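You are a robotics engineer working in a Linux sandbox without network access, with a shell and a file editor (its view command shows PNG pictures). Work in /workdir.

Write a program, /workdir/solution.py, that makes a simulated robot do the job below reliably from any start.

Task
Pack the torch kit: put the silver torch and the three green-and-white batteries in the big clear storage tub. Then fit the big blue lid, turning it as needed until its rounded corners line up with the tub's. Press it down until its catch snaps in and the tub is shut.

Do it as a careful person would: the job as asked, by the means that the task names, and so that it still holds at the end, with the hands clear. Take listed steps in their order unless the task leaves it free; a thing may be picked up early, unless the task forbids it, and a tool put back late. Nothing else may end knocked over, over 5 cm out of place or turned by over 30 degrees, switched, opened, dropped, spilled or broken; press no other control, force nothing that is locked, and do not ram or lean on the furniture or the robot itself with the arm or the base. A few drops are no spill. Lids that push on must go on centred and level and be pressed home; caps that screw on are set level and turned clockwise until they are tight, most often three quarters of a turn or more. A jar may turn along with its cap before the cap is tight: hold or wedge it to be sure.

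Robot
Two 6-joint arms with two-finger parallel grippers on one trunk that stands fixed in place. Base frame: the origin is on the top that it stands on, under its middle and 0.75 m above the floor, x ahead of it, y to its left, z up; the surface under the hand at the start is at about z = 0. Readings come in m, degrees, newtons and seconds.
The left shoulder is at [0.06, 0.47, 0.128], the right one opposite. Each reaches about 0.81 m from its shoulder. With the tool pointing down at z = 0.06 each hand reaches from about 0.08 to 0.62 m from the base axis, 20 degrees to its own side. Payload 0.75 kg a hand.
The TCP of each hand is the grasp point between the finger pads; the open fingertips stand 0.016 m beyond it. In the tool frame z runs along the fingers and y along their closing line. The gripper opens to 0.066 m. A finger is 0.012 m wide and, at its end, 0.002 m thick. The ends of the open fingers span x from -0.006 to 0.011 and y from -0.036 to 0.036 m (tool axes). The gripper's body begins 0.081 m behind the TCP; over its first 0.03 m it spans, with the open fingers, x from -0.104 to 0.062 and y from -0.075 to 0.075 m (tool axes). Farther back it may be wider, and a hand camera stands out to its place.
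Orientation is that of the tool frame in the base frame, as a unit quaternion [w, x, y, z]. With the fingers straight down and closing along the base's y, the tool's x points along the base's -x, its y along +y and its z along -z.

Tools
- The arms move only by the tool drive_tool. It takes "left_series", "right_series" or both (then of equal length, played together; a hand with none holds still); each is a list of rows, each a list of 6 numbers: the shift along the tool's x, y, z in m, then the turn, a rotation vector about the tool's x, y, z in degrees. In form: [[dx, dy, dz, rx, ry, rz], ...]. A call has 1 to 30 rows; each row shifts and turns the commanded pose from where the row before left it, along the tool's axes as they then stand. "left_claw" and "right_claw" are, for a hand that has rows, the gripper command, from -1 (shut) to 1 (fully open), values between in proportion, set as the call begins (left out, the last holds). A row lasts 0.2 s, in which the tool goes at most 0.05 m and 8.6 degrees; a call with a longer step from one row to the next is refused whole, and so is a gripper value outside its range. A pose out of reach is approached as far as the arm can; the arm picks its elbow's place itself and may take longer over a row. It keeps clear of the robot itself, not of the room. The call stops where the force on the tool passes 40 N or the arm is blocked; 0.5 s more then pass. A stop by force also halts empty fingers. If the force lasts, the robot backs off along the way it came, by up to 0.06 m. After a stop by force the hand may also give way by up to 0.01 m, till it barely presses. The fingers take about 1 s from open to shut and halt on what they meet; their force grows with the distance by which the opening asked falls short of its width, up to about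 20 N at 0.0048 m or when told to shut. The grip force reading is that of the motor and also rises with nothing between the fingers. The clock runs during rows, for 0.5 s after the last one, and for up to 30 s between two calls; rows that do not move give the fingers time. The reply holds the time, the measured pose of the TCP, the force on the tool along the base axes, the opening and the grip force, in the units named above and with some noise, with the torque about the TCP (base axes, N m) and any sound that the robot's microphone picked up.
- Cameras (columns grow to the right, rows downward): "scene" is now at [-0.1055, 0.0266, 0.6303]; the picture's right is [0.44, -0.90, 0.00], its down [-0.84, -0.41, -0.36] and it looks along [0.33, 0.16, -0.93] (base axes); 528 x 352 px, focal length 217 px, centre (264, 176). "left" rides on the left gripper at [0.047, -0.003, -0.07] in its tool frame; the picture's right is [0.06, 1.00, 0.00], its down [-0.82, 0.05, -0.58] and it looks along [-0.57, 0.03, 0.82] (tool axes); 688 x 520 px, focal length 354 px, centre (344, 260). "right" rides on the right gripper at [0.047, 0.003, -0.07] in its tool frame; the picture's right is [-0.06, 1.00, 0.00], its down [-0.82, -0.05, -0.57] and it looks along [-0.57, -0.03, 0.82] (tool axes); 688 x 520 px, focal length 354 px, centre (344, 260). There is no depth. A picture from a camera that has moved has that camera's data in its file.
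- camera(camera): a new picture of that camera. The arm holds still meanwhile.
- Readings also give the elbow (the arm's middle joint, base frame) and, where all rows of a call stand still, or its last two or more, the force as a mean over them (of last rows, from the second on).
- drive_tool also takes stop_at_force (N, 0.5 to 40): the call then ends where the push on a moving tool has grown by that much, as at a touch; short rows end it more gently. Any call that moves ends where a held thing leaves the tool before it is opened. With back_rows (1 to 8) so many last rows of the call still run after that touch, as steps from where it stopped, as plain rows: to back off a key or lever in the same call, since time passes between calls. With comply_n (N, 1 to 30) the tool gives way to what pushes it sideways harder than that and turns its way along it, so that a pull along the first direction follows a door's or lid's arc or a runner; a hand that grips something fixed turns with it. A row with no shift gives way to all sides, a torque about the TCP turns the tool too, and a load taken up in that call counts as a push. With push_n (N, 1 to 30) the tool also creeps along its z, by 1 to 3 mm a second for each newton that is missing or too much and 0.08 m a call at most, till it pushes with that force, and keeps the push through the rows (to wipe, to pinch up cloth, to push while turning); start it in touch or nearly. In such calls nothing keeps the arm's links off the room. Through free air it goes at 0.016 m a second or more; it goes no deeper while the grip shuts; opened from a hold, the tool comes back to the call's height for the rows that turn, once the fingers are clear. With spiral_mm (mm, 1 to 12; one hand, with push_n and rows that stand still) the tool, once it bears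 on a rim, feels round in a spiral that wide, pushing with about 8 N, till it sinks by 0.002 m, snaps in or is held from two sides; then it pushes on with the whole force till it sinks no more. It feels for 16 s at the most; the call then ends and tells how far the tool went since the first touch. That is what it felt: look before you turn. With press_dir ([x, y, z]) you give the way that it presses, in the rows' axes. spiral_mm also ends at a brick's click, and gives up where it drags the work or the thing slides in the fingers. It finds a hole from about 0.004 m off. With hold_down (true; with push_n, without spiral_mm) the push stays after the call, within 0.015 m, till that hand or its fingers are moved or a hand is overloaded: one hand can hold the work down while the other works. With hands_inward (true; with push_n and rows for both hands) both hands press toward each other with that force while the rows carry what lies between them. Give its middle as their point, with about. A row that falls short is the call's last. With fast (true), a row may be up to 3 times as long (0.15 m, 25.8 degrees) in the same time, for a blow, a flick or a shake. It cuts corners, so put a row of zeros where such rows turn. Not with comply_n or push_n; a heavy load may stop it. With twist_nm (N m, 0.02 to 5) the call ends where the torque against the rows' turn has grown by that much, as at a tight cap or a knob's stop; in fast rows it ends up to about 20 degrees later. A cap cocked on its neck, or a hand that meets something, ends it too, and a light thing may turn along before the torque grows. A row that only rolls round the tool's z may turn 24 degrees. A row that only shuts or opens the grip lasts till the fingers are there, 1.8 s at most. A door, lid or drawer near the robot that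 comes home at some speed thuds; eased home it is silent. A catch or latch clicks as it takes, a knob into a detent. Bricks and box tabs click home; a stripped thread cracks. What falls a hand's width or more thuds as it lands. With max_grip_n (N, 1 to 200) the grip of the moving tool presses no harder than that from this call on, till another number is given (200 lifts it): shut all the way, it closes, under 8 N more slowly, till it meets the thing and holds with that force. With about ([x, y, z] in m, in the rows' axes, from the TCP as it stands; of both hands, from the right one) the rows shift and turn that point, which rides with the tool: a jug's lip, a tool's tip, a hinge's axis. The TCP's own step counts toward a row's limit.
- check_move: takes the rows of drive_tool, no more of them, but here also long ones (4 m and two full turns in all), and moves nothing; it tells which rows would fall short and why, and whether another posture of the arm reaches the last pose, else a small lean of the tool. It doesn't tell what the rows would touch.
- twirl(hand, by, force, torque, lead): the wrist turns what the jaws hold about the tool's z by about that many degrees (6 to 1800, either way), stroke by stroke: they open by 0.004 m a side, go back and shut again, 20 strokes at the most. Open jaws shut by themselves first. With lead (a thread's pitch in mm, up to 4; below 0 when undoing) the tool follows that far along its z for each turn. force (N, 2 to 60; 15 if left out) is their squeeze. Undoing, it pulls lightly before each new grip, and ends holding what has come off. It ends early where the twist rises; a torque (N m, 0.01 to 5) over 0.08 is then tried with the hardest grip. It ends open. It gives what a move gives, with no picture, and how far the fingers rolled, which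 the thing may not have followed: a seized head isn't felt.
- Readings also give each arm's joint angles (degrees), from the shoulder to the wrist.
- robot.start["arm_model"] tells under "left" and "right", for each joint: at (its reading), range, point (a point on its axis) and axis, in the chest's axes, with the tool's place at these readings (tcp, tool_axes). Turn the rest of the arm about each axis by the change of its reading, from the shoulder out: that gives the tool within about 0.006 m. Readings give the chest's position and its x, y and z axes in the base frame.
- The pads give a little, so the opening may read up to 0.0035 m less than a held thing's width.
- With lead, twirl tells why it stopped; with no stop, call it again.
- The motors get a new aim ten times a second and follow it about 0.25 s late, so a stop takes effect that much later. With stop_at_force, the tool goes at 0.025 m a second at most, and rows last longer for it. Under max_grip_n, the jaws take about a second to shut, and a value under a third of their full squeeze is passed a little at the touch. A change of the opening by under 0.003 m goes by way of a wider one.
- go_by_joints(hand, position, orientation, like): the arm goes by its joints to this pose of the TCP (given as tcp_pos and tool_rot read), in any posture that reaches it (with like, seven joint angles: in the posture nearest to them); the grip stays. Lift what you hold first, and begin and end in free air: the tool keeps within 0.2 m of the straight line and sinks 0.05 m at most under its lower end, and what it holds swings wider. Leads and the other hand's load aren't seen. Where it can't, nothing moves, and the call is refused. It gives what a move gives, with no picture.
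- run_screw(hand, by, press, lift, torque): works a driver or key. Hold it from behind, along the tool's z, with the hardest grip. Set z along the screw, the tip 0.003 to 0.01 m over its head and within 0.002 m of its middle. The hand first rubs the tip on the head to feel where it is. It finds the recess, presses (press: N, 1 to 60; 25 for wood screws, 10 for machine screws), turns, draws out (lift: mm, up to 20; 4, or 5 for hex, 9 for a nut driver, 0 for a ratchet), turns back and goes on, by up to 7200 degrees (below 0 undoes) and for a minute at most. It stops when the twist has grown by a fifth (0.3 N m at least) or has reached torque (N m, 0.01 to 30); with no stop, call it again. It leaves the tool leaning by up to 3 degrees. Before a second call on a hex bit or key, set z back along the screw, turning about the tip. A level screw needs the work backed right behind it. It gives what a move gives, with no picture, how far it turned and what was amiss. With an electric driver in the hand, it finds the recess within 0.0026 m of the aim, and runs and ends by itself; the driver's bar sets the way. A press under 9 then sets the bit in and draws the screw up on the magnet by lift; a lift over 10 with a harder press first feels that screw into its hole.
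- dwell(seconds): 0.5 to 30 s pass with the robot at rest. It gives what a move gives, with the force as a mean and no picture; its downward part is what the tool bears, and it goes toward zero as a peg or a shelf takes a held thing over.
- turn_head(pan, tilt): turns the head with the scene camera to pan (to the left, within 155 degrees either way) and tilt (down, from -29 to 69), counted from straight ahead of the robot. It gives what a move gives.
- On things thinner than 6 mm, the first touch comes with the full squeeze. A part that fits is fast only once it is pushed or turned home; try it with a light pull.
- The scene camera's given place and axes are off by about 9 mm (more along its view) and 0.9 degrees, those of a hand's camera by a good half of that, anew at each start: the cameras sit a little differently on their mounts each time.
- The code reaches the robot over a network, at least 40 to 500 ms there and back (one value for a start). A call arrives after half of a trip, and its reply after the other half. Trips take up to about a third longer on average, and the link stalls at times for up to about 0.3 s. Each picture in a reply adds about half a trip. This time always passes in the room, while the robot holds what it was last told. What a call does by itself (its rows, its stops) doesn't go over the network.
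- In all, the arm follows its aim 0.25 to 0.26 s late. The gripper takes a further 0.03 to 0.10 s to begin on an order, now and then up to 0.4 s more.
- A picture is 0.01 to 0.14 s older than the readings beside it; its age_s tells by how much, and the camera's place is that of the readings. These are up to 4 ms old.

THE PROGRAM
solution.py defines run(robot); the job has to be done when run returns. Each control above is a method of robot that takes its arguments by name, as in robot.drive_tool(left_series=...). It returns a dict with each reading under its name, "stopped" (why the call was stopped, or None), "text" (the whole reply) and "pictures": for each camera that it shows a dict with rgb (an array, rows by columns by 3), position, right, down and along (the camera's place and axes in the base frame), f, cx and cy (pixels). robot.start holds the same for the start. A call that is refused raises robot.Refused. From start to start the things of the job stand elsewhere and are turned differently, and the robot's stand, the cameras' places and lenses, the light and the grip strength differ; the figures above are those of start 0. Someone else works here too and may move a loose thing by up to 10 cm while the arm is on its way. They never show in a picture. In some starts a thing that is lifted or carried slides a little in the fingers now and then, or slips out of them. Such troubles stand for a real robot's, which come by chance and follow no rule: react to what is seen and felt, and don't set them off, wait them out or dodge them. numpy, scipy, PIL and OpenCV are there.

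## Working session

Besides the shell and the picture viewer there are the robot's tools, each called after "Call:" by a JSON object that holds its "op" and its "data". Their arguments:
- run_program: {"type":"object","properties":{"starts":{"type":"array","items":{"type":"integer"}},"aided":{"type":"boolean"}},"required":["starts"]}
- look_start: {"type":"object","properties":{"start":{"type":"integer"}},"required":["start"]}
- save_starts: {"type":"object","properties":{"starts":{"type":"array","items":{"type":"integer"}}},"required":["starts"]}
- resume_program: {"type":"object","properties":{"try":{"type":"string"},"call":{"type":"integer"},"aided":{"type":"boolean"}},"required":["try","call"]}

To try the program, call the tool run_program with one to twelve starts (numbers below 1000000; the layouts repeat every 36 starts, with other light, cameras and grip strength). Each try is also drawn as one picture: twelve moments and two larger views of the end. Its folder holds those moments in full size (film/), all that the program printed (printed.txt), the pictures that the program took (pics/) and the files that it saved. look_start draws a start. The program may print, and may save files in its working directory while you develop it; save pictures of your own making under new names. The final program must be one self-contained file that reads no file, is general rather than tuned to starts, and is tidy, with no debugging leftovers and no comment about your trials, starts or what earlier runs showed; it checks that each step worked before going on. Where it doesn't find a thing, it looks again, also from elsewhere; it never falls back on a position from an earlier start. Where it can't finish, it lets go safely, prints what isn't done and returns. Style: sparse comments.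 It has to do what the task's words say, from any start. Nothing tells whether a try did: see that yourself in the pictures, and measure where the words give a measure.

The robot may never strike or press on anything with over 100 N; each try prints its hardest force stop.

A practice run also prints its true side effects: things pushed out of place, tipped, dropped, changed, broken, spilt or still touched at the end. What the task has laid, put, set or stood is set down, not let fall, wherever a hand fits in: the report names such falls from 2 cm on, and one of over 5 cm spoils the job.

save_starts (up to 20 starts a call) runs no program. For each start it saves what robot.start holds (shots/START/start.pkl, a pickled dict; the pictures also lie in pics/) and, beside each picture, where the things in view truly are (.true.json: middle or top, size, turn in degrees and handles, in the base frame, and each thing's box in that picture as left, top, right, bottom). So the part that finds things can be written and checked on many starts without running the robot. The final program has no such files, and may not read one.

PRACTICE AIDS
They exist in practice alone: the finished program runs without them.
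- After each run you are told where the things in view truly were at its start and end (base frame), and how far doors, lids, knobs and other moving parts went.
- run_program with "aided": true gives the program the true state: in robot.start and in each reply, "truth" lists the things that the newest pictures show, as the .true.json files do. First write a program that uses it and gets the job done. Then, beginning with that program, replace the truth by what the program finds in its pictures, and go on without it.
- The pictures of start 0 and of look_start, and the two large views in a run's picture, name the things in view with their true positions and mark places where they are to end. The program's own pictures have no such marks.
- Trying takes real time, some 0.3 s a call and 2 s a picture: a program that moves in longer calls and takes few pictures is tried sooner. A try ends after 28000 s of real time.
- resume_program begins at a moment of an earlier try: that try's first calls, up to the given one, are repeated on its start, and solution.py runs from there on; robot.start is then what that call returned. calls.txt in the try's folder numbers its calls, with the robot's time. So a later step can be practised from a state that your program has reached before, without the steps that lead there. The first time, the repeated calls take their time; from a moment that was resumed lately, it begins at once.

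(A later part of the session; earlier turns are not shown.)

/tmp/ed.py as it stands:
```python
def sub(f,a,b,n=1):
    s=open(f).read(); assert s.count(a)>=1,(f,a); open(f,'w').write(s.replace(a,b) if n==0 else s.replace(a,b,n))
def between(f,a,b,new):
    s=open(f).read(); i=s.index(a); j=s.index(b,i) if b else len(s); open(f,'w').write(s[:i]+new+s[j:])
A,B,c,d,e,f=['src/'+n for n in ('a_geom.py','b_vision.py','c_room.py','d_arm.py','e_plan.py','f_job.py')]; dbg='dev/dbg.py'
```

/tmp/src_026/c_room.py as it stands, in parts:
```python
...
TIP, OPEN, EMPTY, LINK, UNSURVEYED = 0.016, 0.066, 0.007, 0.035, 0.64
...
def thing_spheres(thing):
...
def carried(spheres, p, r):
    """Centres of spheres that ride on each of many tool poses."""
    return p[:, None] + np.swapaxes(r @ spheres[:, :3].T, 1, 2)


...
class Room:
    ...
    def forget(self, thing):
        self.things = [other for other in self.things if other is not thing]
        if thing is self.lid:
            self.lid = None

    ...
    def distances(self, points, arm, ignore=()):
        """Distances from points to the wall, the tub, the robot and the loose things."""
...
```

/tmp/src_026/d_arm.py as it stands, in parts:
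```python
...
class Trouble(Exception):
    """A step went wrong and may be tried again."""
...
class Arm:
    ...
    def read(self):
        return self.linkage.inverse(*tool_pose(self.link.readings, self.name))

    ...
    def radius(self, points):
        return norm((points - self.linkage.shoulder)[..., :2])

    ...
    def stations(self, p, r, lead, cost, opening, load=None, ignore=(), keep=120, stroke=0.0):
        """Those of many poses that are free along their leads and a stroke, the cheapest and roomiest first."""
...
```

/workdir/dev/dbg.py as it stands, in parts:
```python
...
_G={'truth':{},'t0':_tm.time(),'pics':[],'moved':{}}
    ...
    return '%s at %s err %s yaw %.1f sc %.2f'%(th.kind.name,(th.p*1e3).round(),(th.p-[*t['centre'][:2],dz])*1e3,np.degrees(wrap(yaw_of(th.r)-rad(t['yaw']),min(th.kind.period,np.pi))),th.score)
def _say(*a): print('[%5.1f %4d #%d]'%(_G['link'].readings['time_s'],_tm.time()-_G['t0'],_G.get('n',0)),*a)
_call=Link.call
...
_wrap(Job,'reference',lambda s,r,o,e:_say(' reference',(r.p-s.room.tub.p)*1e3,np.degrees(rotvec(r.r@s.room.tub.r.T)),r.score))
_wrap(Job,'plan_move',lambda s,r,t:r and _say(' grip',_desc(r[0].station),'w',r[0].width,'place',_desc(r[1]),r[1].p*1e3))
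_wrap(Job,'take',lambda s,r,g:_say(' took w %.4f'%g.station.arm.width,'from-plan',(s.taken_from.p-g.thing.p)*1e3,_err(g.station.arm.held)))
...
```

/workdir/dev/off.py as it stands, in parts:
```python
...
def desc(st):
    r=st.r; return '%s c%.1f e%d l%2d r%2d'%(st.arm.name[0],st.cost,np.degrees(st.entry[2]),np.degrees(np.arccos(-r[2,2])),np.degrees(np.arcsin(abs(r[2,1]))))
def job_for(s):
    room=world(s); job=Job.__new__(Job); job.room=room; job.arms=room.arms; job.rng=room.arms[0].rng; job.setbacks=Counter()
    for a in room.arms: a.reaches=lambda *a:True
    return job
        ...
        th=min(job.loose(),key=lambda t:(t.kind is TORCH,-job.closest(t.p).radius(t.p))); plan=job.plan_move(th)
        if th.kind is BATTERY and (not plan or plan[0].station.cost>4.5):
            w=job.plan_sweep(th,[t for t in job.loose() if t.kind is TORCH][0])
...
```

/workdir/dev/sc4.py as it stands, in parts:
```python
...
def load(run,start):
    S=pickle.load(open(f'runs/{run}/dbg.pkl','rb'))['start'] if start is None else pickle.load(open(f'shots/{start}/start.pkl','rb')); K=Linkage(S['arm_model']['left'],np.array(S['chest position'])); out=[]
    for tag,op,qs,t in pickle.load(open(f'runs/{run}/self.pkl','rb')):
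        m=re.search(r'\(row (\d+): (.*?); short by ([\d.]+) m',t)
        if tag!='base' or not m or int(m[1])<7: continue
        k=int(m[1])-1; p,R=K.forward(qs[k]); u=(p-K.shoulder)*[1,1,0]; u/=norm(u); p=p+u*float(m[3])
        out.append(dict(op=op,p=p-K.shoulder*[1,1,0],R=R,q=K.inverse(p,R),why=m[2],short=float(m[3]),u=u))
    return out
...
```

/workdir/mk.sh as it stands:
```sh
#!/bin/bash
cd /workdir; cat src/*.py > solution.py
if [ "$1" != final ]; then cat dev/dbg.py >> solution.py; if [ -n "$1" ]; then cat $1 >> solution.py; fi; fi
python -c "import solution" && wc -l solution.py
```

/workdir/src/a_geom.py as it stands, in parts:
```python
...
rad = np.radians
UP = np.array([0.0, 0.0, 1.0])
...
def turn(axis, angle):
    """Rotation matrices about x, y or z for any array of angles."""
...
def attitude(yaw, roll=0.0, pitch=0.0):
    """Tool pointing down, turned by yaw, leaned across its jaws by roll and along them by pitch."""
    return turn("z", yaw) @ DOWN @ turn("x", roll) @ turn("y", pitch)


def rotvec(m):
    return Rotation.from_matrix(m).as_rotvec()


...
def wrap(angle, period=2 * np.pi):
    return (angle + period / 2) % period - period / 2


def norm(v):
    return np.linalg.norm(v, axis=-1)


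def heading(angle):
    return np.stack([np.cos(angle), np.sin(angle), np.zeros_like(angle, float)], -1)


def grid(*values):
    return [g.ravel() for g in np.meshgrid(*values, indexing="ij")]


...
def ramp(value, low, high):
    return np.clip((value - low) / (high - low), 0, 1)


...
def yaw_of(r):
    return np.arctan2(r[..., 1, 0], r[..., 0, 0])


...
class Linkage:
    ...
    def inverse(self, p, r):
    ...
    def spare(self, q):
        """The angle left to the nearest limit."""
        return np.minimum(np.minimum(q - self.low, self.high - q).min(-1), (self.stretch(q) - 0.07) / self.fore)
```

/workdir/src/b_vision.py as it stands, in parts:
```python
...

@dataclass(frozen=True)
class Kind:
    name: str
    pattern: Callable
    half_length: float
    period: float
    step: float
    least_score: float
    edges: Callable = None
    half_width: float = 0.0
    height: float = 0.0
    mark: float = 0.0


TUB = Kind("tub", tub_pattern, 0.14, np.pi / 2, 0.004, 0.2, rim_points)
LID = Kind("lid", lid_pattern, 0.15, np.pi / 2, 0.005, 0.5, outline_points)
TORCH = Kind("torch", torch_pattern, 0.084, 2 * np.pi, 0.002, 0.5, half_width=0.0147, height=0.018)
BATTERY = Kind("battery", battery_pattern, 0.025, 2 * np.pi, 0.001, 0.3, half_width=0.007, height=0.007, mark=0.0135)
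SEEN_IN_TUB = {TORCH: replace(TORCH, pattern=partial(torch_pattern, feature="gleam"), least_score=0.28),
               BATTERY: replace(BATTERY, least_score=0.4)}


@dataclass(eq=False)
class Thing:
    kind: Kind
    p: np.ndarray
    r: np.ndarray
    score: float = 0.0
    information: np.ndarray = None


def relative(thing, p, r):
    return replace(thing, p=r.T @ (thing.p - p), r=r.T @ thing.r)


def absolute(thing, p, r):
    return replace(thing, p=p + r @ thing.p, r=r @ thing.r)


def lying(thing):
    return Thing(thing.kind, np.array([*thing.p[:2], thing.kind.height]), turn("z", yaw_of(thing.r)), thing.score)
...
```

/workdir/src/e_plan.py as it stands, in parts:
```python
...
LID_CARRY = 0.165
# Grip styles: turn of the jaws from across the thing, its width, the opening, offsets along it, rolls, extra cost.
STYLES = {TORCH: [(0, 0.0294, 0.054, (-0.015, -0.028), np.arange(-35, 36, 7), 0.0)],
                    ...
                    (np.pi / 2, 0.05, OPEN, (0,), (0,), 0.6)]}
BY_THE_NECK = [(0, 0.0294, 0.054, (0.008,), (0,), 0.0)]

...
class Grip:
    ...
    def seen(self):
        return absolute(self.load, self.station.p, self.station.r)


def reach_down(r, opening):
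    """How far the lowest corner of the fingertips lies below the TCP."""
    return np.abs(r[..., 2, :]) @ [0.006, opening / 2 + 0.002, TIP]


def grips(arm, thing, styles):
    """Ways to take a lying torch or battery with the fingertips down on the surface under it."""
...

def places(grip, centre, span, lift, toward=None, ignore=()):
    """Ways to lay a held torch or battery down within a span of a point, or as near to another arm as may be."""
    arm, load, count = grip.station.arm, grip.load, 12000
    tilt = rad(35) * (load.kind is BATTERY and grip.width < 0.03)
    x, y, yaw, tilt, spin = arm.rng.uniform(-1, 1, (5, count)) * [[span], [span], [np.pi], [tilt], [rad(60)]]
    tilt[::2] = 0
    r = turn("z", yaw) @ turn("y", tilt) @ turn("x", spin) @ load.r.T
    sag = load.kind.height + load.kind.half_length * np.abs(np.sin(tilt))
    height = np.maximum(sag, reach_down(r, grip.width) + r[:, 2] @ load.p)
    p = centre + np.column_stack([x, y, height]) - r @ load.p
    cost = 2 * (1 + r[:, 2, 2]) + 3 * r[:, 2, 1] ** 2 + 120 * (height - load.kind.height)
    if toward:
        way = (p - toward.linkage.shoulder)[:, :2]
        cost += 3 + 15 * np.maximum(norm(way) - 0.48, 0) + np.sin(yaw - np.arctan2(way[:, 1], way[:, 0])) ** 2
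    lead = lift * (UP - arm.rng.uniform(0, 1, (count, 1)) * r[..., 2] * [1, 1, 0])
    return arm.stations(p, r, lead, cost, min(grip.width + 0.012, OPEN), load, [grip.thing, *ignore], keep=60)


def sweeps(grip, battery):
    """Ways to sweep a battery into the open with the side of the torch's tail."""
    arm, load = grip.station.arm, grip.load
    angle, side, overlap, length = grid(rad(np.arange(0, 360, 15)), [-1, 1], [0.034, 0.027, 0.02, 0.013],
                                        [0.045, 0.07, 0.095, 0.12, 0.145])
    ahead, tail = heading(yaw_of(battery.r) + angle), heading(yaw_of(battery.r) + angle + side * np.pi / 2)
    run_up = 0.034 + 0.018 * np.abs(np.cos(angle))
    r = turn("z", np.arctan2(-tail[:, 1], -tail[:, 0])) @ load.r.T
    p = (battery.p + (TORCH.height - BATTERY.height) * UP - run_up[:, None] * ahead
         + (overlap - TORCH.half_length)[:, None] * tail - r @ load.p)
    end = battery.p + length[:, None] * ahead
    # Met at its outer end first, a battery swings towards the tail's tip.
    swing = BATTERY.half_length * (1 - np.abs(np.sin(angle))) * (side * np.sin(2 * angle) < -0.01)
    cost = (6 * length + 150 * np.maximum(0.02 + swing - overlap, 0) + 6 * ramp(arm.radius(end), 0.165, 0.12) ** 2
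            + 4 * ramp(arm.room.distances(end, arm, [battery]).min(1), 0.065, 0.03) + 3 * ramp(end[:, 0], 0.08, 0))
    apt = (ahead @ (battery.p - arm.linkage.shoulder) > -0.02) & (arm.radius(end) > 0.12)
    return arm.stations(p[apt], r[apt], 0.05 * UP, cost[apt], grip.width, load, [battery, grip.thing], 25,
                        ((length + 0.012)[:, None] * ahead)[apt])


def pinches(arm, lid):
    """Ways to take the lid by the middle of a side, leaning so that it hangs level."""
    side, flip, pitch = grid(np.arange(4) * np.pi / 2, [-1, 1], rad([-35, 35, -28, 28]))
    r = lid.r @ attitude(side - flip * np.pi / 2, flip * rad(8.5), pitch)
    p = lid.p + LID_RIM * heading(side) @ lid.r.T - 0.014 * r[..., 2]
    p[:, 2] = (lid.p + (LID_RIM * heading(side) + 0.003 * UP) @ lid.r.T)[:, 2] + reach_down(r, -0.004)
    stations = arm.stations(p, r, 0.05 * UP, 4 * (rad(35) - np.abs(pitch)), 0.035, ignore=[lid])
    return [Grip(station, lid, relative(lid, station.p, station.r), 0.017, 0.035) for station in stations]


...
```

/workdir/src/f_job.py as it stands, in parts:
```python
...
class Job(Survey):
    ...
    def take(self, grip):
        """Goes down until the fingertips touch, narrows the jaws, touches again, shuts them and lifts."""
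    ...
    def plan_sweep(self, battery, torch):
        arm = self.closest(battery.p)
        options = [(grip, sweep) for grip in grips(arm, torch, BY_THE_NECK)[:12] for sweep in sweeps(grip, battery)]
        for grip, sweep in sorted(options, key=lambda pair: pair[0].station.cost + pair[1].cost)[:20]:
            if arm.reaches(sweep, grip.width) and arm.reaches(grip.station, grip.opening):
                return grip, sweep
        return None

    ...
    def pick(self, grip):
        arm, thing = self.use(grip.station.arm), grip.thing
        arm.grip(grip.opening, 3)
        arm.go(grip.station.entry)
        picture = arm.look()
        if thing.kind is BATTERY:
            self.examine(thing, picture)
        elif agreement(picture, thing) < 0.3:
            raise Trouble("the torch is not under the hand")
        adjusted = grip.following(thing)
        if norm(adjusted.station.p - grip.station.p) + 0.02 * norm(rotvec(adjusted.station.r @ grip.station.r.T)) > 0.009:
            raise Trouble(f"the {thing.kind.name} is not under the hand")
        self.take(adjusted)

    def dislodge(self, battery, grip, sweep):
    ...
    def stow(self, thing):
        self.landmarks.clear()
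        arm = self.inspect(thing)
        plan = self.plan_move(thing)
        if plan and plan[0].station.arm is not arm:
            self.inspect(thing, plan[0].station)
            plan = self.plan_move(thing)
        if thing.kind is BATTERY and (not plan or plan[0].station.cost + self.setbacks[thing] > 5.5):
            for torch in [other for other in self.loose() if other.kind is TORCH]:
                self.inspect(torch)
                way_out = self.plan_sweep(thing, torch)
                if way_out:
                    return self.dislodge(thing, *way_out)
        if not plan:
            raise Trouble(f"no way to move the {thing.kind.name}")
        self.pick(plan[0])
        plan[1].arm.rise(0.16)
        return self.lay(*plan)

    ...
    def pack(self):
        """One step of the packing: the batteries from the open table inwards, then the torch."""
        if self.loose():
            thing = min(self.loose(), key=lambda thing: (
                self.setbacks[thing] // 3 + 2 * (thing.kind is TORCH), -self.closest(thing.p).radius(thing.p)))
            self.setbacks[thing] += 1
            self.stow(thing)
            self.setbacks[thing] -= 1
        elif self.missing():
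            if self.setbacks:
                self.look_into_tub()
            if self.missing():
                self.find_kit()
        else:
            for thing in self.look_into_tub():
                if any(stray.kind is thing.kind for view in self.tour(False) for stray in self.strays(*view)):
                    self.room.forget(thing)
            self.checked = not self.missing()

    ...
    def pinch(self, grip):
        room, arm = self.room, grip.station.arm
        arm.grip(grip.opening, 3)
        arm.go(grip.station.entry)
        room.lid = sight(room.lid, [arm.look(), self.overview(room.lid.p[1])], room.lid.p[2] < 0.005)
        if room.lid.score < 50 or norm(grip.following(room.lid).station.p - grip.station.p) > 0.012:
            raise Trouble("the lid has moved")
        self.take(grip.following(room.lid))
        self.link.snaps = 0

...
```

```bash
cd /workdir && cat > /tmp/e2.py <<'E'
exec(open('/tmp/ed.py').read())
between(e,'def sweeps(','def pinches(','''def sweeps(arm, battery, torch):
    """Ways to hold the torch, each with a way to sweep a battery into the open with the side of its tail."""
    angle, side, overlap, length = grid(rad(np.arange(0, 360, 10)), [-1, 1], [0.034, 0.027, 0.02, 0.013],
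                                        [0.045, 0.07, 0.095, 0.12, 0.145])
    ahead, r = heading(yaw_of(battery.r) + angle), turn("z", yaw_of(battery.r) + angle + side * np.pi / 2)
    run_up = 0.032 + 0.018 * np.abs(np.cos(angle))
    p = battery.p - run_up[:, None] * ahead + (TORCH.half_length - overlap)[:, None] * r[..., 0]
    p[:, 2] = TORCH.height
    stroke, end = (length + 0.01)[:, None] * ahead, battery.p + length[:, None] * ahead
    # Met at its outer end first, a battery swings towards the tail's tip.
    swing = BATTERY.half_length * (1 - np.abs(np.sin(angle))) * (side * np.sin(2 * angle) > 0.01)
    cost = (6 * length + 150 * np.maximum(0.02 + swing - overlap, 0) + 6 * ramp(arm.radius(end), 0.165, 0.12) ** 2
            + 4 * ramp(arm.room.distances(end, arm, [battery]).min(1), 0.065, 0.03) + 3 * ramp(end[:, 0], 0.08, 0))
    spheres = thing_spheres(Thing(TORCH, np.zeros(3), np.eye(3)))
    swept = carried(spheres, p, r) + np.linspace(0, stroke, 7)[:, :, None]
    gaps = (arm.room.distances(swept, arm, [battery, torch]).min(-1) - spheres[:, 3]).min((0, 2))
    apt = np.flatnonzero((gaps > 0.002) & (arm.radius(battery.p + 0.01 * ahead) > arm.radius(battery.p) - 0.002))
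    apt = apt[np.argsort((cost + 3 * ramp(gaps, 0.022, 0.002) ** 2)[apt])[:40]]
    found = []
    for grip in grips(arm, torch, BY_THE_NECK)[:50] if len(apt) else ():
        hand = r[apt] @ grip.load.r.T
        found += [(grip, sweep) for sweep in arm.stations(
            p[apt] - hand @ grip.load.p, hand, 0.05 * UP, cost[apt], grip.width, grip.load, [battery, torch], 6,
            stroke[apt])]
    return found


''')
sub(e,'(0.008,), (0,), 0.0)]','(0.008,), (0, -14, 14, -28, 28), 0.0)]')
sub(f,'''        options = [(grip, sweep) for grip in grips(arm, torch, BY_THE_NECK)[:12] for sweep in sweeps(grip, battery)]
        for grip, sweep in sorted(options, key''','''        for grip, sweep in sorted(sweeps(arm, battery, torch), key''')
E
python /tmp/e2.py; sed -i 's/        if not plan: out+=\(.*\)continue/        if not plan: out+=\1continue/' dev/off.py
cat > dev/off2.py <<'E'
exec(open('dev/off.py').read().split("if __name__")[0])
for s in map(int,sys.argv[1:]):
    job=job_for(s); room=job.room; L=job.arms[0]; torch=[t for t in room.things if t.kind is TORCH][0]
    for th in sorted([t for t in room.things if t.kind is BATTERY],key=lambda t:-L.radius(t.p)):
        if L.radius(th.p)<0.125:
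            t0=time.time(); O=sorted(sweeps(L,th,torch),key=lambda o:o[0].station.cost+o[1].cost); print(s,(th.p[:2]*1e3).round(),len(O),'%.0fs'%(time.time()-t0))
            for g,S in O[:2]:
                u=S.stroke/norm(S.stroke); t=absolute(g.load,S.p,S.r)
                gp=room.gaps(L,L.linkage.inverse(S.p+np.linspace(0,S.stroke,7),S.r),g.width,g.load,[th,torch],True).min(0)
                print('    ',desc(g.station),'>',desc(S),'off%d ov%d'%(np.degrees(np.arccos(min(1,abs(u@th.r[:,0])))),1e3*(0.084+(th.p-t.p)@t.r[:,0])),((th.p+S.stroke)[:2]*1e3).round(),(gp*1e3).round())
        room.forget(th)
E
export OMP_NUM_THREADS=1 OPENBLAS_NUM_THREADS=1
(python dev/off2.py 1 13 0 4 5 18 > /tmp/o1.txt 2>&1 &  python dev/off2.py 11 25 35 24 30 > /tmp/o2.txt 2>&1; wait); cat /tmp/o1.txt /tmp/o2.txt
```

```text
1 [ 47. 389.] 16 2s
     l c1.3 e107 l34 r28 > l c7.0 e121 l34 r28 off19 ov12 [-105.  421.] [126.  32.  25.  52. 236.  22.   7. 122.]
     l c1.3 e107 l34 r28 > l c7.1 e122 l34 r28 off9 ov12 [-108.  394.] [113.  32.  26.  52. 206.  24.   7. 119.]
13 [153. 427.] 12 1s
     l c0.5 e120 l19 r14 > l c13.0 e130 l19 r14 off40 ov12 [202. 452.] [218.  38.  28.  74. 123.  67.   7.   4.]
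     l c0.6 e120 l19 r14 > l c13.0 e130 l19 r14 off40 ov12 [202. 452.] [143.  35.  27.  75. 125. 125.   7.   4.]
0 [156. 462.] 0 1s
4 [ -1. 387.] 43 3s
     l c0.5 e108 l 7 r 0 > l c1.2 e132 l 7 r 0 off19 ov20 [ 93. 297.] [191.  38.  21.  91. 330.  82.  20. 145.]
     l c0.7 e102 l15 r14 > l c1.2 e133 l15 r14 off19 ov20 [ 93. 297.] [192.  38.  22.  78. 332.  63.  20. 145.]
5 [ 96. 374.] 104 5s
     l c0.4 e132 l19 r14 > l c2.0 e129 l19 r14 off60 ov20 [201. 372.] [112.  35.  34.  75. 118.  34.  13.  30.]
     l c0.5 e133 l25 r14 > l c2.0 e126 l25 r14 off60 ov20 [201. 372.] [ 97.  32.  46.  71. 119.  26.  13.  30.]
5 [160. 449.] 82 2s
     l c0.2 e121 l14 r 0 > l c5.9 e131 l14 r 0 off0 ov20 [194. 492.] [209.  38.  23.  88.  33.  75.   9.  10.]
     l c0.3 e121 l21 r 0 > l c5.9 e127 l21 r 0 off0 ov20 [194. 492.] [240.  38.  35.  73.  24.  69.   9.  10.]
18 [160. 411.] 11 1s
     l c1.0 e125 l28 r28 > l c0.7 e129 l28 r28 off50 ov20 [242. 477.] [228.  38.  29.  58.  33.  29.  26.  30.]
     l c1.0 e131 l27 r28 > l c0.8 e133 l27 r28 off40 ov19 [230. 450.] [199.  38.  14.  60.  73.  31.  19.  52.]
11 [140. 388.] 80 2s
     l c1.0 e130 l28 r28 > l c0.9 e133 l28 r28 off10 ov26 [229. 483.] [205.  38.  23.  58.  38.  18.  26.  34.]
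     l c1.0 e135 l27 r28 > l c0.9 e136 l27 r28 off10 ov19 [229. 483.] [182.  38.  15.  60.  40.  29.  33.  34.]
25 [147. 410.] 2 2s
     l c1.5 e110 l28 r28 > l c1.9 e132 l28 r28 off9 ov20 [229. 476.] [210.  37.   8.  59.  62.  80.  18. 173.]
     l c2.8 e114 l 7 r 0 > l c5.0 e137 l 7 r 0 off29 ov12 [227. 543.] [140.  38.   2.  88.  61.  73.  30. 122.]
35 [154. 421.] 87 2s
     l c0.4 e114 l15 r14 > l c6.6 e132 l15 r14 off0 ov13 [198. 454.] [199.  38.  23.  78. 104.  87.  20.  10.]
     l c0.5 e110 l19 r14 > l c6.7 e128 l19 r14 off0 ov12 [198. 454.] [109.  35.  29.  75. 115. 120.  20.  10.]
35 [ 81. 384.] 73 3s
     l c0.4 e114 l15 r14 > l c4.1 e134 l15 r14 off90 ov13 [186. 377.] [184.  38.  21.  78. 179.  24.   9.  72.]
     l c0.5 e110 l19 r14 > l c4.1 e130 l19 r14 off90 ov13 [186. 377.] [111.  35.  30.  75. 180.  72.   9.  72.]
24 [159. 415.] 61 2s
     l c0.4 e99 l 7 r 0 > l c0.7 e132 l 7 r 0 off80 ov20 [141. 312.] [198.  38.  26.  91.  58.  97.  25. 171.]
     l c0.4 e99 l 7 r 0 > l c0.8 e133 l 7 r 0 off70 ov20 [159. 335.] [188.  38.  23.  91.  63. 139.  18. 156.]
30 [106. 358.] 41 2s
     l c0.5 e132 l15 r14 > l c0.9 e138 l15 r14 off0 ov19 [206. 390.] [151.  38.  19.  78. 150.  36.  39.  72.]
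     l c0.5 e132 l15 r14 > l c1.0 e138 l15 r14 off10 ov19 [221. 419.] [151.  38.  15.  78. 120.  36.  38.  51.]
```

```bash
cd /workdir && cat > /tmp/t.py <<'E'
exec(open('dev/off.py').read().split("if __name__")[0])
for s in map(int,sys.argv[1:]):
    job=job_for(s); room=job.room; L=job.arms[0]
    for th in sorted([t for t in room.things if t.kind is BATTERY],key=lambda t:-L.radius(t.p)):
        if L.radius(th.p)<0.125:
            out='%2d %s r%d'%(s,(th.p[:2]*1e3).round(),L.radius(th.p)*1e3)
            so=np.sign((th.p-L.linkage.shoulder)@th.r[:,0])
            for name,opening,off,skews,rolls in [('now',.032,.018,[0],24),('tight',.026,.021,[0],24),('roll36',.026,.021,[0],36),('skew25',.032,.021,[-25,25],24),('skew40',.036,.021,[-40,40],24),('skew60',.04,.023,[-60,60],12)]:
                flip,roll,pitch,skew=grid([0,np.pi],rad(np.linspace(-rolls,rolls,7)),rad(np.arange(-63,64,7)),rad(skews))
                r=attitude(yaw_of(th.r)+skew+flip,roll,pitch)
                depth=(th.kind.height-reach_down(r,0.021))/-r[:,2,2]
                p=th.p+so*off*th.r[:,0]+depth[:,None]*r[...,2]
                q=L.linkage.inverse(p,r); ok=L.linkage.spare(q)>-0.04
                g=room.gaps(L,q[ok],opening,None,[th],True); m=np.delete(g,2,1).min(1)>0.003
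                i=np.argmax(np.where(m,g[:,2],-1)); out+=' | %s %4.1f p%d r%d'%(name,g[i,2]*1e3,np.degrees(pitch[ok][i]),np.degrees(roll[ok][i]))
            print(out)
        room.forget(th)
E
python /tmp/t.py 0 1 4 5 11 13 18 24 25 30 35
```

```text
 0 [156. 462.] r96 | now  1.6 p-56 r24 | tight  4.3 p-56 r24 | roll36  4.3 p-56 r24 | skew25  8.6 p-42 r24 | skew40  9.9 p-42 r8 | skew60  2.2 p-35 r12
 1 [ 47. 389.] r82 | now -27.8 p-56 r-24 | tight -23.7 p-56 r-24 | roll36 -21.9 p-49 r-36 | skew25 -12.3 p-56 r24 | skew40 -8.8 p-56 r24 | skew60 -8.7 p-56 r8
 4 [ -1. 387.] r102 | now -4.4 p-56 r-24 | tight -1.7 p-56 r-24 | roll36 -0.4 p-49 r36 | skew25  7.9 p-56 r-24 | skew40  9.8 p-56 r-16 | skew60 11.0 p-56 r12
 5 [ 96. 374.] r102 | now  8.6 p-56 r-24 | tight 12.7 p-56 r-24 | roll36 14.9 p-49 r-36 | skew25 19.2 p-56 r24 | skew40 21.1 p-56 r24 | skew60 15.6 p-49 r-12
 5 [160. 449.] r102 | now -9.7 p-14 r24 | tight -5.6 p-14 r24 | roll36  2.3 p-21 r36 | skew25  1.7 p-35 r24 | skew40  5.2 p42 r-24 | skew60 10.2 p-49 r12
11 [140. 388.] r114 | now -8.3 p-56 r24 | tight -4.4 p-56 r24 | roll36 -1.3 p-49 r36 | skew25  1.4 p-56 r-24 | skew40  7.4 p-56 r-24 | skew60 10.7 p-56 r-12
13 [153. 427.] r102 | now -20.5 p-56 r-24 | tight -16.5 p-56 r-24 | roll36 -13.5 p-49 r-36 | skew25 -8.7 p-56 r24 | skew40 -2.7 p-56 r24 | skew60  0.4 p-56 r12
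18 [160. 411.] r116 | now 24.3 p-56 r-24 | tight 26.5 p-56 r-24 | roll36 26.5 p-56 r-24 | skew25 25.2 p-56 r16 | skew40 19.5 p-49 r16 | skew60 10.0 p-49 r-12
24 [159. 415.] r113 | now 20.7 p-56 r-24 | tight 23.3 p-56 r-24 | roll36 23.3 p-56 r-24 | skew25 22.0 p-49 r24 | skew40 18.9 p-56 r24 | skew60  6.4 p-56 r-8
25 [147. 410.] r105 | now -1.9 p-56 r-24 | tight  0.8 p-56 r-24 | roll36  0.8 p-56 r-24 | skew25  9.0 p-56 r-24 | skew40  9.0 p-56 r-16 | skew60  9.6 p-56 r12
30 [106. 358.] r121 | now -1.7 p-56 r24 | tight  1.9 p-56 r24 | roll36  6.7 p-49 r36 | skew25  6.0 p-56 r24 | skew40 10.0 p-56 r-24 | skew60 14.5 p-56 r-12
35 [154. 421.] r106 | now -5.4 p-42 r24 | tight -1.2 p-42 r24 | roll36  0.1 p-35 r36 | skew25  3.9 p-49 r0 | skew40 10.5 p-56 r-8 | skew60 10.3 p-56 r12
35 [ 81. 384.] r88 | now 10.3 p-56 r24 | tight 12.9 p-56 r24 | roll36 13.4 p-49 r36 | skew25 13.0 p-56 r-24 | skew40 10.0 p-56 r-24 | skew60 -0.2 p-56 r12
```

```bash
cd /workdir && cat > /tmp/e3.py <<'E'
exec(open('/tmp/ed.py').read())
between(e,'# Grip styles','def places(','''

@dataclass
class Style:
    """A kind of grip. Its offsets are along the thing, and its twists turn the jaws from straight across it."""
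    width: float
    opening: float
    offsets: tuple
    rolls: tuple
    twists: tuple = (0,)
    cost: float = 0.0


STYLES = {TORCH: [Style(0.0294, 0.054, (-0.015, -0.028), range(-35, 36, 7))],
          BATTERY: [Style(0.014, 0.032, (0, -0.009, 0.009, -0.018, 0.018), range(-24, 25, 6)),
                    Style(0.05, OPEN, (0,), (0,), (90,), 0.6),
                    Style(0.014, 0.03, (-0.02, 0.02), range(-24, 25, 8), (-25, 25), 1.5),
                    Style(0.014, 0.034, (-0.02, 0.02), range(-24, 25, 8), (-40, 40), 2.0)]}
BY_THE_NECK = [Style(0.0294, 0.054, (0.008,), range(-28, 29, 14))]


@dataclass
class Grip:
    station: Station
    thing: Thing
    load: Thing
    width: float
    opening: float

    def __post_init__(self):
        self.seen = replace(self.thing)

    def following(self, thing):
        """The same grip on the thing where it is now seen, and how far that moves the hand."""
        twist = wrap(yaw_of(thing.r) - yaw_of(self.seen.r), min(thing.kind.period, np.pi))
        p, r = thing.p + turn("z", twist) @ (self.station.p - self.seen.p), turn("z", twist) @ self.station.r
        moved = norm(p - self.station.p) + 0.02 * abs(twist)
        return replace(self, station=replace(self.station, p=p, r=r), thing=thing), moved


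def reach_down(r, opening):
    """How far the lowest corner of the fingertips lies below the TCP."""
    return np.abs(r[..., 2, :]) @ [0.006, opening / 2 + 0.002, TIP]


def grips(arm, thing, styles):
    """Ways to take a lying torch or battery with the fingertips down on the table. Skewed jaws swing it round."""
    found = []
    for style in styles:
        if any(grip.station.cost < style.cost - 0.5 for grip in found):
            break
        flip, roll, pitch = grid([0, np.pi], rad(style.rolls), rad(np.arange(-56, 57, 7)))
        for twist, offset in product(rad(style.twists), style.offsets):
            swung = turn("z", wrap(twist, np.pi / 2)) @ thing.r
            held = replace(thing, p=thing.p + 0.75 * offset * (thing.r - swung)[:, 0], r=swung)
            r = attitude(yaw_of(thing.r) + twist + flip, roll, pitch)
            depth = (thing.kind.height - reach_down(r, style.width + 0.007)) / -r[:, 2, 2]
            p = held.p + offset * swung[:, 0] + depth[:, None] * r[..., 2]
            cost = style.cost + 3.5 * roll ** 2 + 0.7 * pitch ** 2 + 25 * (abs(offset) - abs(style.offsets[0]))
            for station in arm.stations(p, r, -0.075 * r[..., 2], cost, style.opening, ignore=[thing], keep=40):
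                found.append(Grip(station, thing, relative(held, station.p, station.r), style.width, style.opening))
    return found


''')
between(e,'def sweeps(','def pinches(','''def sweeps(arm, battery, torch):
    """Grips on the torch, each with a way to sweep a battery into the open with the side of its tail."""
    angle, side, tilt, overlap, length = grid(rad(np.arange(0, 360, 10)), [-1, 1], rad([0, 16]),
                                              [0.03, 0.02, 0.013], np.arange(0.045, 0.15, 0.025))
    ahead, yaw = heading(yaw_of(battery.r) + angle), yaw_of(battery.r) + angle + side * np.pi / 2
    r, across = turn("z", yaw) @ turn("y", -tilt), np.abs(np.sin(angle))
    run_up = 0.032 + 0.018 * np.abs(np.cos(angle))
    tip = battery.p * [1, 1, 0] - run_up[:, None] * ahead - overlap[:, None] * heading(yaw)
    p = tip + r @ [TORCH.half_length, 0, TORCH.height]
    stroke, end = (length + 0.01)[:, None] * ahead, battery.p + length[:, None] * ahead
    # Met at its outer end first, a battery swings towards the tip; met broadside, it jams under a tilted torch.
    swing = BATTERY.half_length * (1 - across) * (side * np.sin(2 * angle) > 0.01)
    cost = (6 * length + 150 * np.maximum(0.02 + swing - overlap, 0) + 4 * tilt * (1 + 10 * across)
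            + 6 * ramp(arm.radius(end), 0.16, 0.115) ** 2 + 8 * ramp(end[:, 0], 0.08, -0.1)
            + 4 * ramp(arm.room.distances(end, arm, [battery]).min(1), 0.06, 0.025))
    spheres = thing_spheres(Thing(TORCH, np.zeros(3), np.eye(3)))
    swept = carried(spheres, p, r) + np.linspace(0, stroke, 7)[:, :, None]
    gaps = (arm.room.distances(swept, arm, [battery, torch]).min(-1) - spheres[:, 3]).min((0, 2))
    apt = np.flatnonzero((gaps > 0.002) & (arm.radius(battery.p + 0.01 * ahead) > arm.radius(battery.p) - 0.002))
    apt = apt[np.argsort((cost + 3 * ramp(gaps, 0.022, 0.002) ** 2)[apt])[:60]]
    found = []
    for grip in grips(arm, torch, BY_THE_NECK) if len(apt) else ():
        load = replace(grip.load, r=grip.load.r @ turn("x", np.arctan(grip.load.r[1, 2] / grip.load.r[1, 1])))
        hand = r[apt] @ load.r.T
        found += [(grip, sweep) for sweep in arm.stations(
            p[apt] - hand @ load.p, hand, 0.05 * UP, cost[apt], grip.width, load, [battery, torch], 8, stroke[apt])]
    return found


''')
sub(f,'''        adjusted = grip.following(thing)
        if norm(adjusted.station.p - grip.station.p) + 0.02 * norm(rotvec(adjusted.station.r @ grip.station.r.T)) > 0.009:
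            raise Trouble(f"the {thing.kind.name} is not under the hand")
        self.take(adjusted)
''','''        grip, moved = grip.following(thing)
        if moved > 0.009:
            raise Trouble(f"the {thing.kind.name} is not under the hand")
        self.take(grip)
''')
sub(f,'''        if room.lid.score < 50 or norm(grip.following(room.lid).station.p - grip.station.p) > 0.012:
            raise Trouble("the lid has moved")
        self.take(grip.following(room.lid))
''','''        grip, moved = grip.following(room.lid)
        if room.lid.score < 50 or moved > 0.013:
            raise Trouble("the lid is not under the hand")
        self.take(grip)
''')
sub(f,'(not plan or plan[0].station.cost + self.setbacks[thing] > 5.5)','(not plan or self.setbacks[thing] % 4 == 0)')
sub(dbg,"def _say(*a): print('[%5.1f %4d #%d]'%(_G['link'].readings['time_s'],_tm.time()-_G['t0'],_G.get('n',0)),*a)",
"""_print=print
def _say(*a):
    with open('log.txt','a') as _f: _print('[%4d #%d]'%(_G['link'].readings['time_s'],_G.get('n',0)),*a,file=_f)
def print(*a): _say(*a); _print(*a)""")
sub(dbg,"'w',r[0].width,","'w',r[0].width,r[0].opening,")
E
python /tmp/e3.py; sed -i 's/(not plan or plan\[0\].station.cost>4.5)/not plan/; s/'"'E' if g.width>.04 else ''"'/{.066:"E",.03:"s",.034:"S"}.get(g.opening,"")/' dev/off.py
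export OMP_NUM_THREADS=1 OPENBLAS_NUM_THREADS=1
(python dev/off.py 1 4 5 11 13 0 > /tmp/o1.txt 2>&1 &  python dev/off.py 18 24 25 30 35 > /tmp/o2.txt 2>&1; wait); cat /tmp/o1.txt /tmp/o2.txt | sed 's/| LID.* \([0-9]*s\)/\1/'; python dev/off2.py 1 13 0
```

```text
 1 | l c0.1 e125 l 7 r 0 > c0.9 e69 l 8 r 4 | l c1.1 e123 l21 r 0E > c0.8 e80 l 2 r 0 | SWEEP(None) l c1.0 e120 l28 r28 >l c7.1 e134 l 6 r 0 off30 ov12 [ 47. 389.]->[156. 345.] | l c0.4 e125 l13 r12 > c1.6 e71 l 9 r 6 | l c0.4 e125 l14 r14 > c0.8 e80 l 2 r 2 17s
 4 | l c0.7 e132 l19 r18 > c0.7 e60 l11 r 9 | l c0.4 e115 l 7 r 0 > c0.8 e64 l 7 r 0 | l c5.5 e115 l47 r24S > c3.9 e70 l25 r 8 | l c0.2 e124 l 7 r 0 > c1.0 e77 l 8 r 4 15s
 5 | l c0.3 e129 l 9 r 6 > c1.0 e62 l13 r 5 | l c3.2 e115 l41 r24s > c1.8 e78 l21 r 7 | SWEEP(None) l c0.3 e121 l21 r 0 >l c4.1 e132 l 4 r 0 off0 ov14 [160. 449.]->[202. 503.] | l c2.7 e126 l36 r24s > c1.4 e75 l28 r 5 | l c0.2 e117 l 0 r 0 > c1.1 e74 l 3 r 3 22s
11 | l c1.6 e132 l31 r24 > c0.8 e96 l21 r 1 | l c0.1 e132 l 7 r 0 > c0.8 e84 l 7 r 2 | l c7.2 e123 l44 r16S > c4.4 e83 l26 r 0 | l c0.4 e138 l15 r14 > c1.0 e94 l 7 r 1 13s
13 | l c0.2 e119 l 7 r 0 > c0.9 e64 l 7 r 2 | l c0.3 e127 l 9 r 6 > c0.8 e60 l 7 r 1 | SWEEP(None) l c0.5 e120 l19 r14 >l c2.4 e134 l 1 r 0 off0 ov21 [153. 427.]->[107. 318.] | l c0.3 e129 l 9 r 6 > c2.2 e59 l15 r14 | l c0.7 e132 l21 r21 > c1.4 e71 l 5 r 5 26s
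 0 | l c0.4 e126 l13 r12 > c0.8 e73 l10 r 7 | l c0.4 e129 l13 r12 > c0.8 e55 l 8 r 5 | l c4.2 e118 l38 r16S > c2.9 e71 l14 r 2 | l c0.3 e126 l 0 r 0 > c1.5 e67 l 0 r 0 47s
18 | l c0.2 e132 l 7 r 0 > c0.9 e69 l11 r 9 | l c0.3 e136 l 9 r 6 > c0.7 e62 l12 r10 | l c1.7 e116 l35 r 6 > c3.3 e72 l18 r 8 | l c1.0 e134 l27 r28 > c1.2 e69 l 6 r 6 20s
24 | l c0.3 e124 l 9 r 6 > c0.6 e59 l11 r 9 | l c0.2 e130 l 7 r 0 > c1.0 e60 l 9 r 6 | l c0.9 e121 l28 r 6 > c2.7 e62 l 7 r 0 | l c0.2 e113 l 7 r 0 > c2.2 e63 l11 r 9 23s
25 | l c0.2 e132 l14 r 0 > c0.9 e60 l14 r 4 | l c0.6 e124 l21 r 6 > c1.6 e69 l 6 r 1 | l c3.9 e115 l44 r16S > c4.2 e81 l22 r 0 | l c0.2 e118 l 7 r 0 > c1.6 e64 l10 r 7 24s
30 | l c0.2 e119 l14 r 0 > c0.8 e68 l14 r 0 | l c0.2 e126 l15 r 6 > c1.0 e77 l17 r11 | l c1.7 e127 l21 r 0E > c1.7 e69 l11 r 0 | l c0.4 e122 l14 r 0 > c1.6 e88 l14 r 0 16s
35 | l c0.3 e125 l 7 r 0 > c0.9 e61 l11 r 0 | l c4.8 e118 l35 r 8S > c2.8 e76 l13 r 3 | l c4.3 e116 l47 r24s > c3.6 e71 l21 r 0 | l c0.3 e109 l 9 r 7 > c1.2 e59 l 7 r 3 17s
1 [ 47. 389.] 20 2s
     l c1.0 e120 l28 r28 > l c7.1 e134 l 6 r 0 off30 ov12 [168. 340.] [172.  38.  13. 100. 261.  16.   5. 102.]
     l c0.8 e115 l15 r14 > l c7.5 e134 l 7 r 0 off30 ov12 [168. 340.] [172.  38.  10.  96. 261.  14.   5. 102.]
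13 [153. 427.] 50 3s
     l c0.5 e120 l19 r14 > l c2.4 e134 l 1 r 0 off0 ov21 [102. 307.] [138.  38.  19. 122.  86. 112.  15.  15.]
     l c0.5 e120 l19 r14 > l c2.5 e134 l 1 r 0 off0 ov21 [ 92. 284.] [138.  38.  18. 122.  86.  90.  15.  15.]
0 [156. 462.] 2 2s
     l c1.0 e122 l28 r28 > l c19.5 e137 l 8 r 0 off59 ov14 [171. 541.] [105.  38.  10. 118.  97. 169.  15.   4.]
     l c0.8 e128 l15 r14 > l c20.2 e138 l 9 r 0 off59 ov14 [171. 541.] [106.  38.   8. 115.  96. 168.  15.   4.]
```

```bash
cd /workdir && python - <<'E'
exec(open('/tmp/ed.py').read())
sub(f,"self.setbacks[thing] -= 1","self.setbacks[thing] = 0")
E
./mk.sh && sed -n '/def plan_sweep/,/def plan_lid/p' src/f_job.py
```

```text
1850 solution.py
    def plan_sweep(self, battery, torch):
        arm = self.closest(battery.p)
        for grip, sweep in sorted(sweeps(arm, battery, torch), key=lambda pair: pair[0].station.cost + pair[1].cost)[:20]:
            if arm.reaches(sweep, grip.width) and arm.reaches(grip.station, grip.opening):
                return grip, sweep
        return None

    def inspect(self, thing, station=None):
        """Looks closely at a thing: with the nearest hand, or from near a station with the hand that goes there."""
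        arm = self.use(station.arm if station else self.closest(thing.p))
        arm.grip(OPEN, 1)
        distances = (0.28, 0.36) if thing.kind is TORCH else (0.17, 0.28)
        self.examine(thing, arm.view(thing.p, distances, (0, 40), [thing], station and station.entry))
        return arm

    def pick(self, grip):
        arm, thing = self.use(grip.station.arm), grip.thing
        arm.grip(grip.opening, 3)
        arm.go(grip.station.entry)
        picture = arm.look()
        if thing.kind is BATTERY:
            self.examine(thing, picture)
        elif agreement(picture, thing) < 0.3:
            raise Trouble("the torch is not under the hand")
        grip, moved = grip.following(thing)
        if moved > 0.009:
            raise Trouble(f"the {thing.kind.name} is not under the hand")
        self.take(grip)

    def dislodge(self, battery, grip, sweep):
        """Sweeps a battery out with the torch from where no finger can go."""
        arm, planned = sweep.arm, battery.p
        self.pick(grip)
        arm.go(sweep.entry)
        self.recognise(battery, arm.look(), 0.012)
        p = sweep.p + battery.p - planned
        arm.lower(p + 0.4 * sweep.lead, sweep.r)
        self.land(arm, p, sweep.r)
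        p[2] = arm.pose[0][2]
        arm.settle(p, sweep.r, 0.002)
        battery.p = battery.p + sweep.stroke
        arm.slide(p + sweep.stroke, sweep.r, 0.004)
        arm.slide(p + 0.9 * sweep.stroke + sweep.lead, sweep.r)
        self.put_back(arm)

    def stow(self, thing):
        self.landmarks.clear()
        arm = self.inspect(thing)
        plan = self.plan_move(thing)
        if plan and plan[0].station.arm is not arm:
            self.inspect(thing, plan[0].station)
            plan = self.plan_move(thing)
        if thing.kind is BATTERY and (not plan or self.setbacks[thing] % 4 == 0):
            for torch in [other for other in self.loose() if other.kind is TORCH]:
                self.inspect(torch)
                way_out = self.plan_sweep(thing, torch)
                if way_out:
                    return self.dislodge(thing, *way_out)
        if not plan:
            raise Trouble(f"no way to move the {thing.kind.name}")
        self.pick(plan[0])
        plan[1].arm.rise(0.16)
        return self.lay(*plan)

    def lay(self, grip, place):
        arm = place.arm
        for _ in range(4):
            arm.go(place.entry)
            if self.check_tub([arm.look(), self.overview(self.room.tub.p[1])], 0.005):
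                place = self.destination(grip)
                if not place:
                    raise Trouble(f"no place for the {grip.thing.kind.name}")
                continue
            for height in (0.08, 0.02):
                if height < place.lead[2] and arm.lower(*place.above(height)) > 0.015:
                    raise Trouble("something is in the way")
            self.set_down(arm, place.p, place.r)
            arm.slide(place.p + place.lead, place.r, 0.01)
            return
        raise Trouble("the tub does not stay in place")

    def pack(self):
        """One step of the packing: the batteries from the open table inwards, then the torch."""
        if self.loose():
            thing = min(self.loose(), key=lambda thing: (
                self.setbacks[thing] // 3 + 2 * (thing.kind is TORCH), -self.closest(thing.p).radius(thing.p)))
            self.setbacks[thing] += 1
            self.stow(thing)
            self.setbacks[thing] = 0
        elif self.missing():
            if self.setbacks:
                self.look_into_tub()
            if self.missing():
                self.find_kit()
        else:
            for thing in self.look_into_tub():
                if any(stray.kind is thing.kind for view in self.tour(False) for stray in self.strays(*view)):
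                    self.room.forget(thing)
            self.checked = not self.missing()

    # ---- the lid

    def plan_lid(self, candidates):
```

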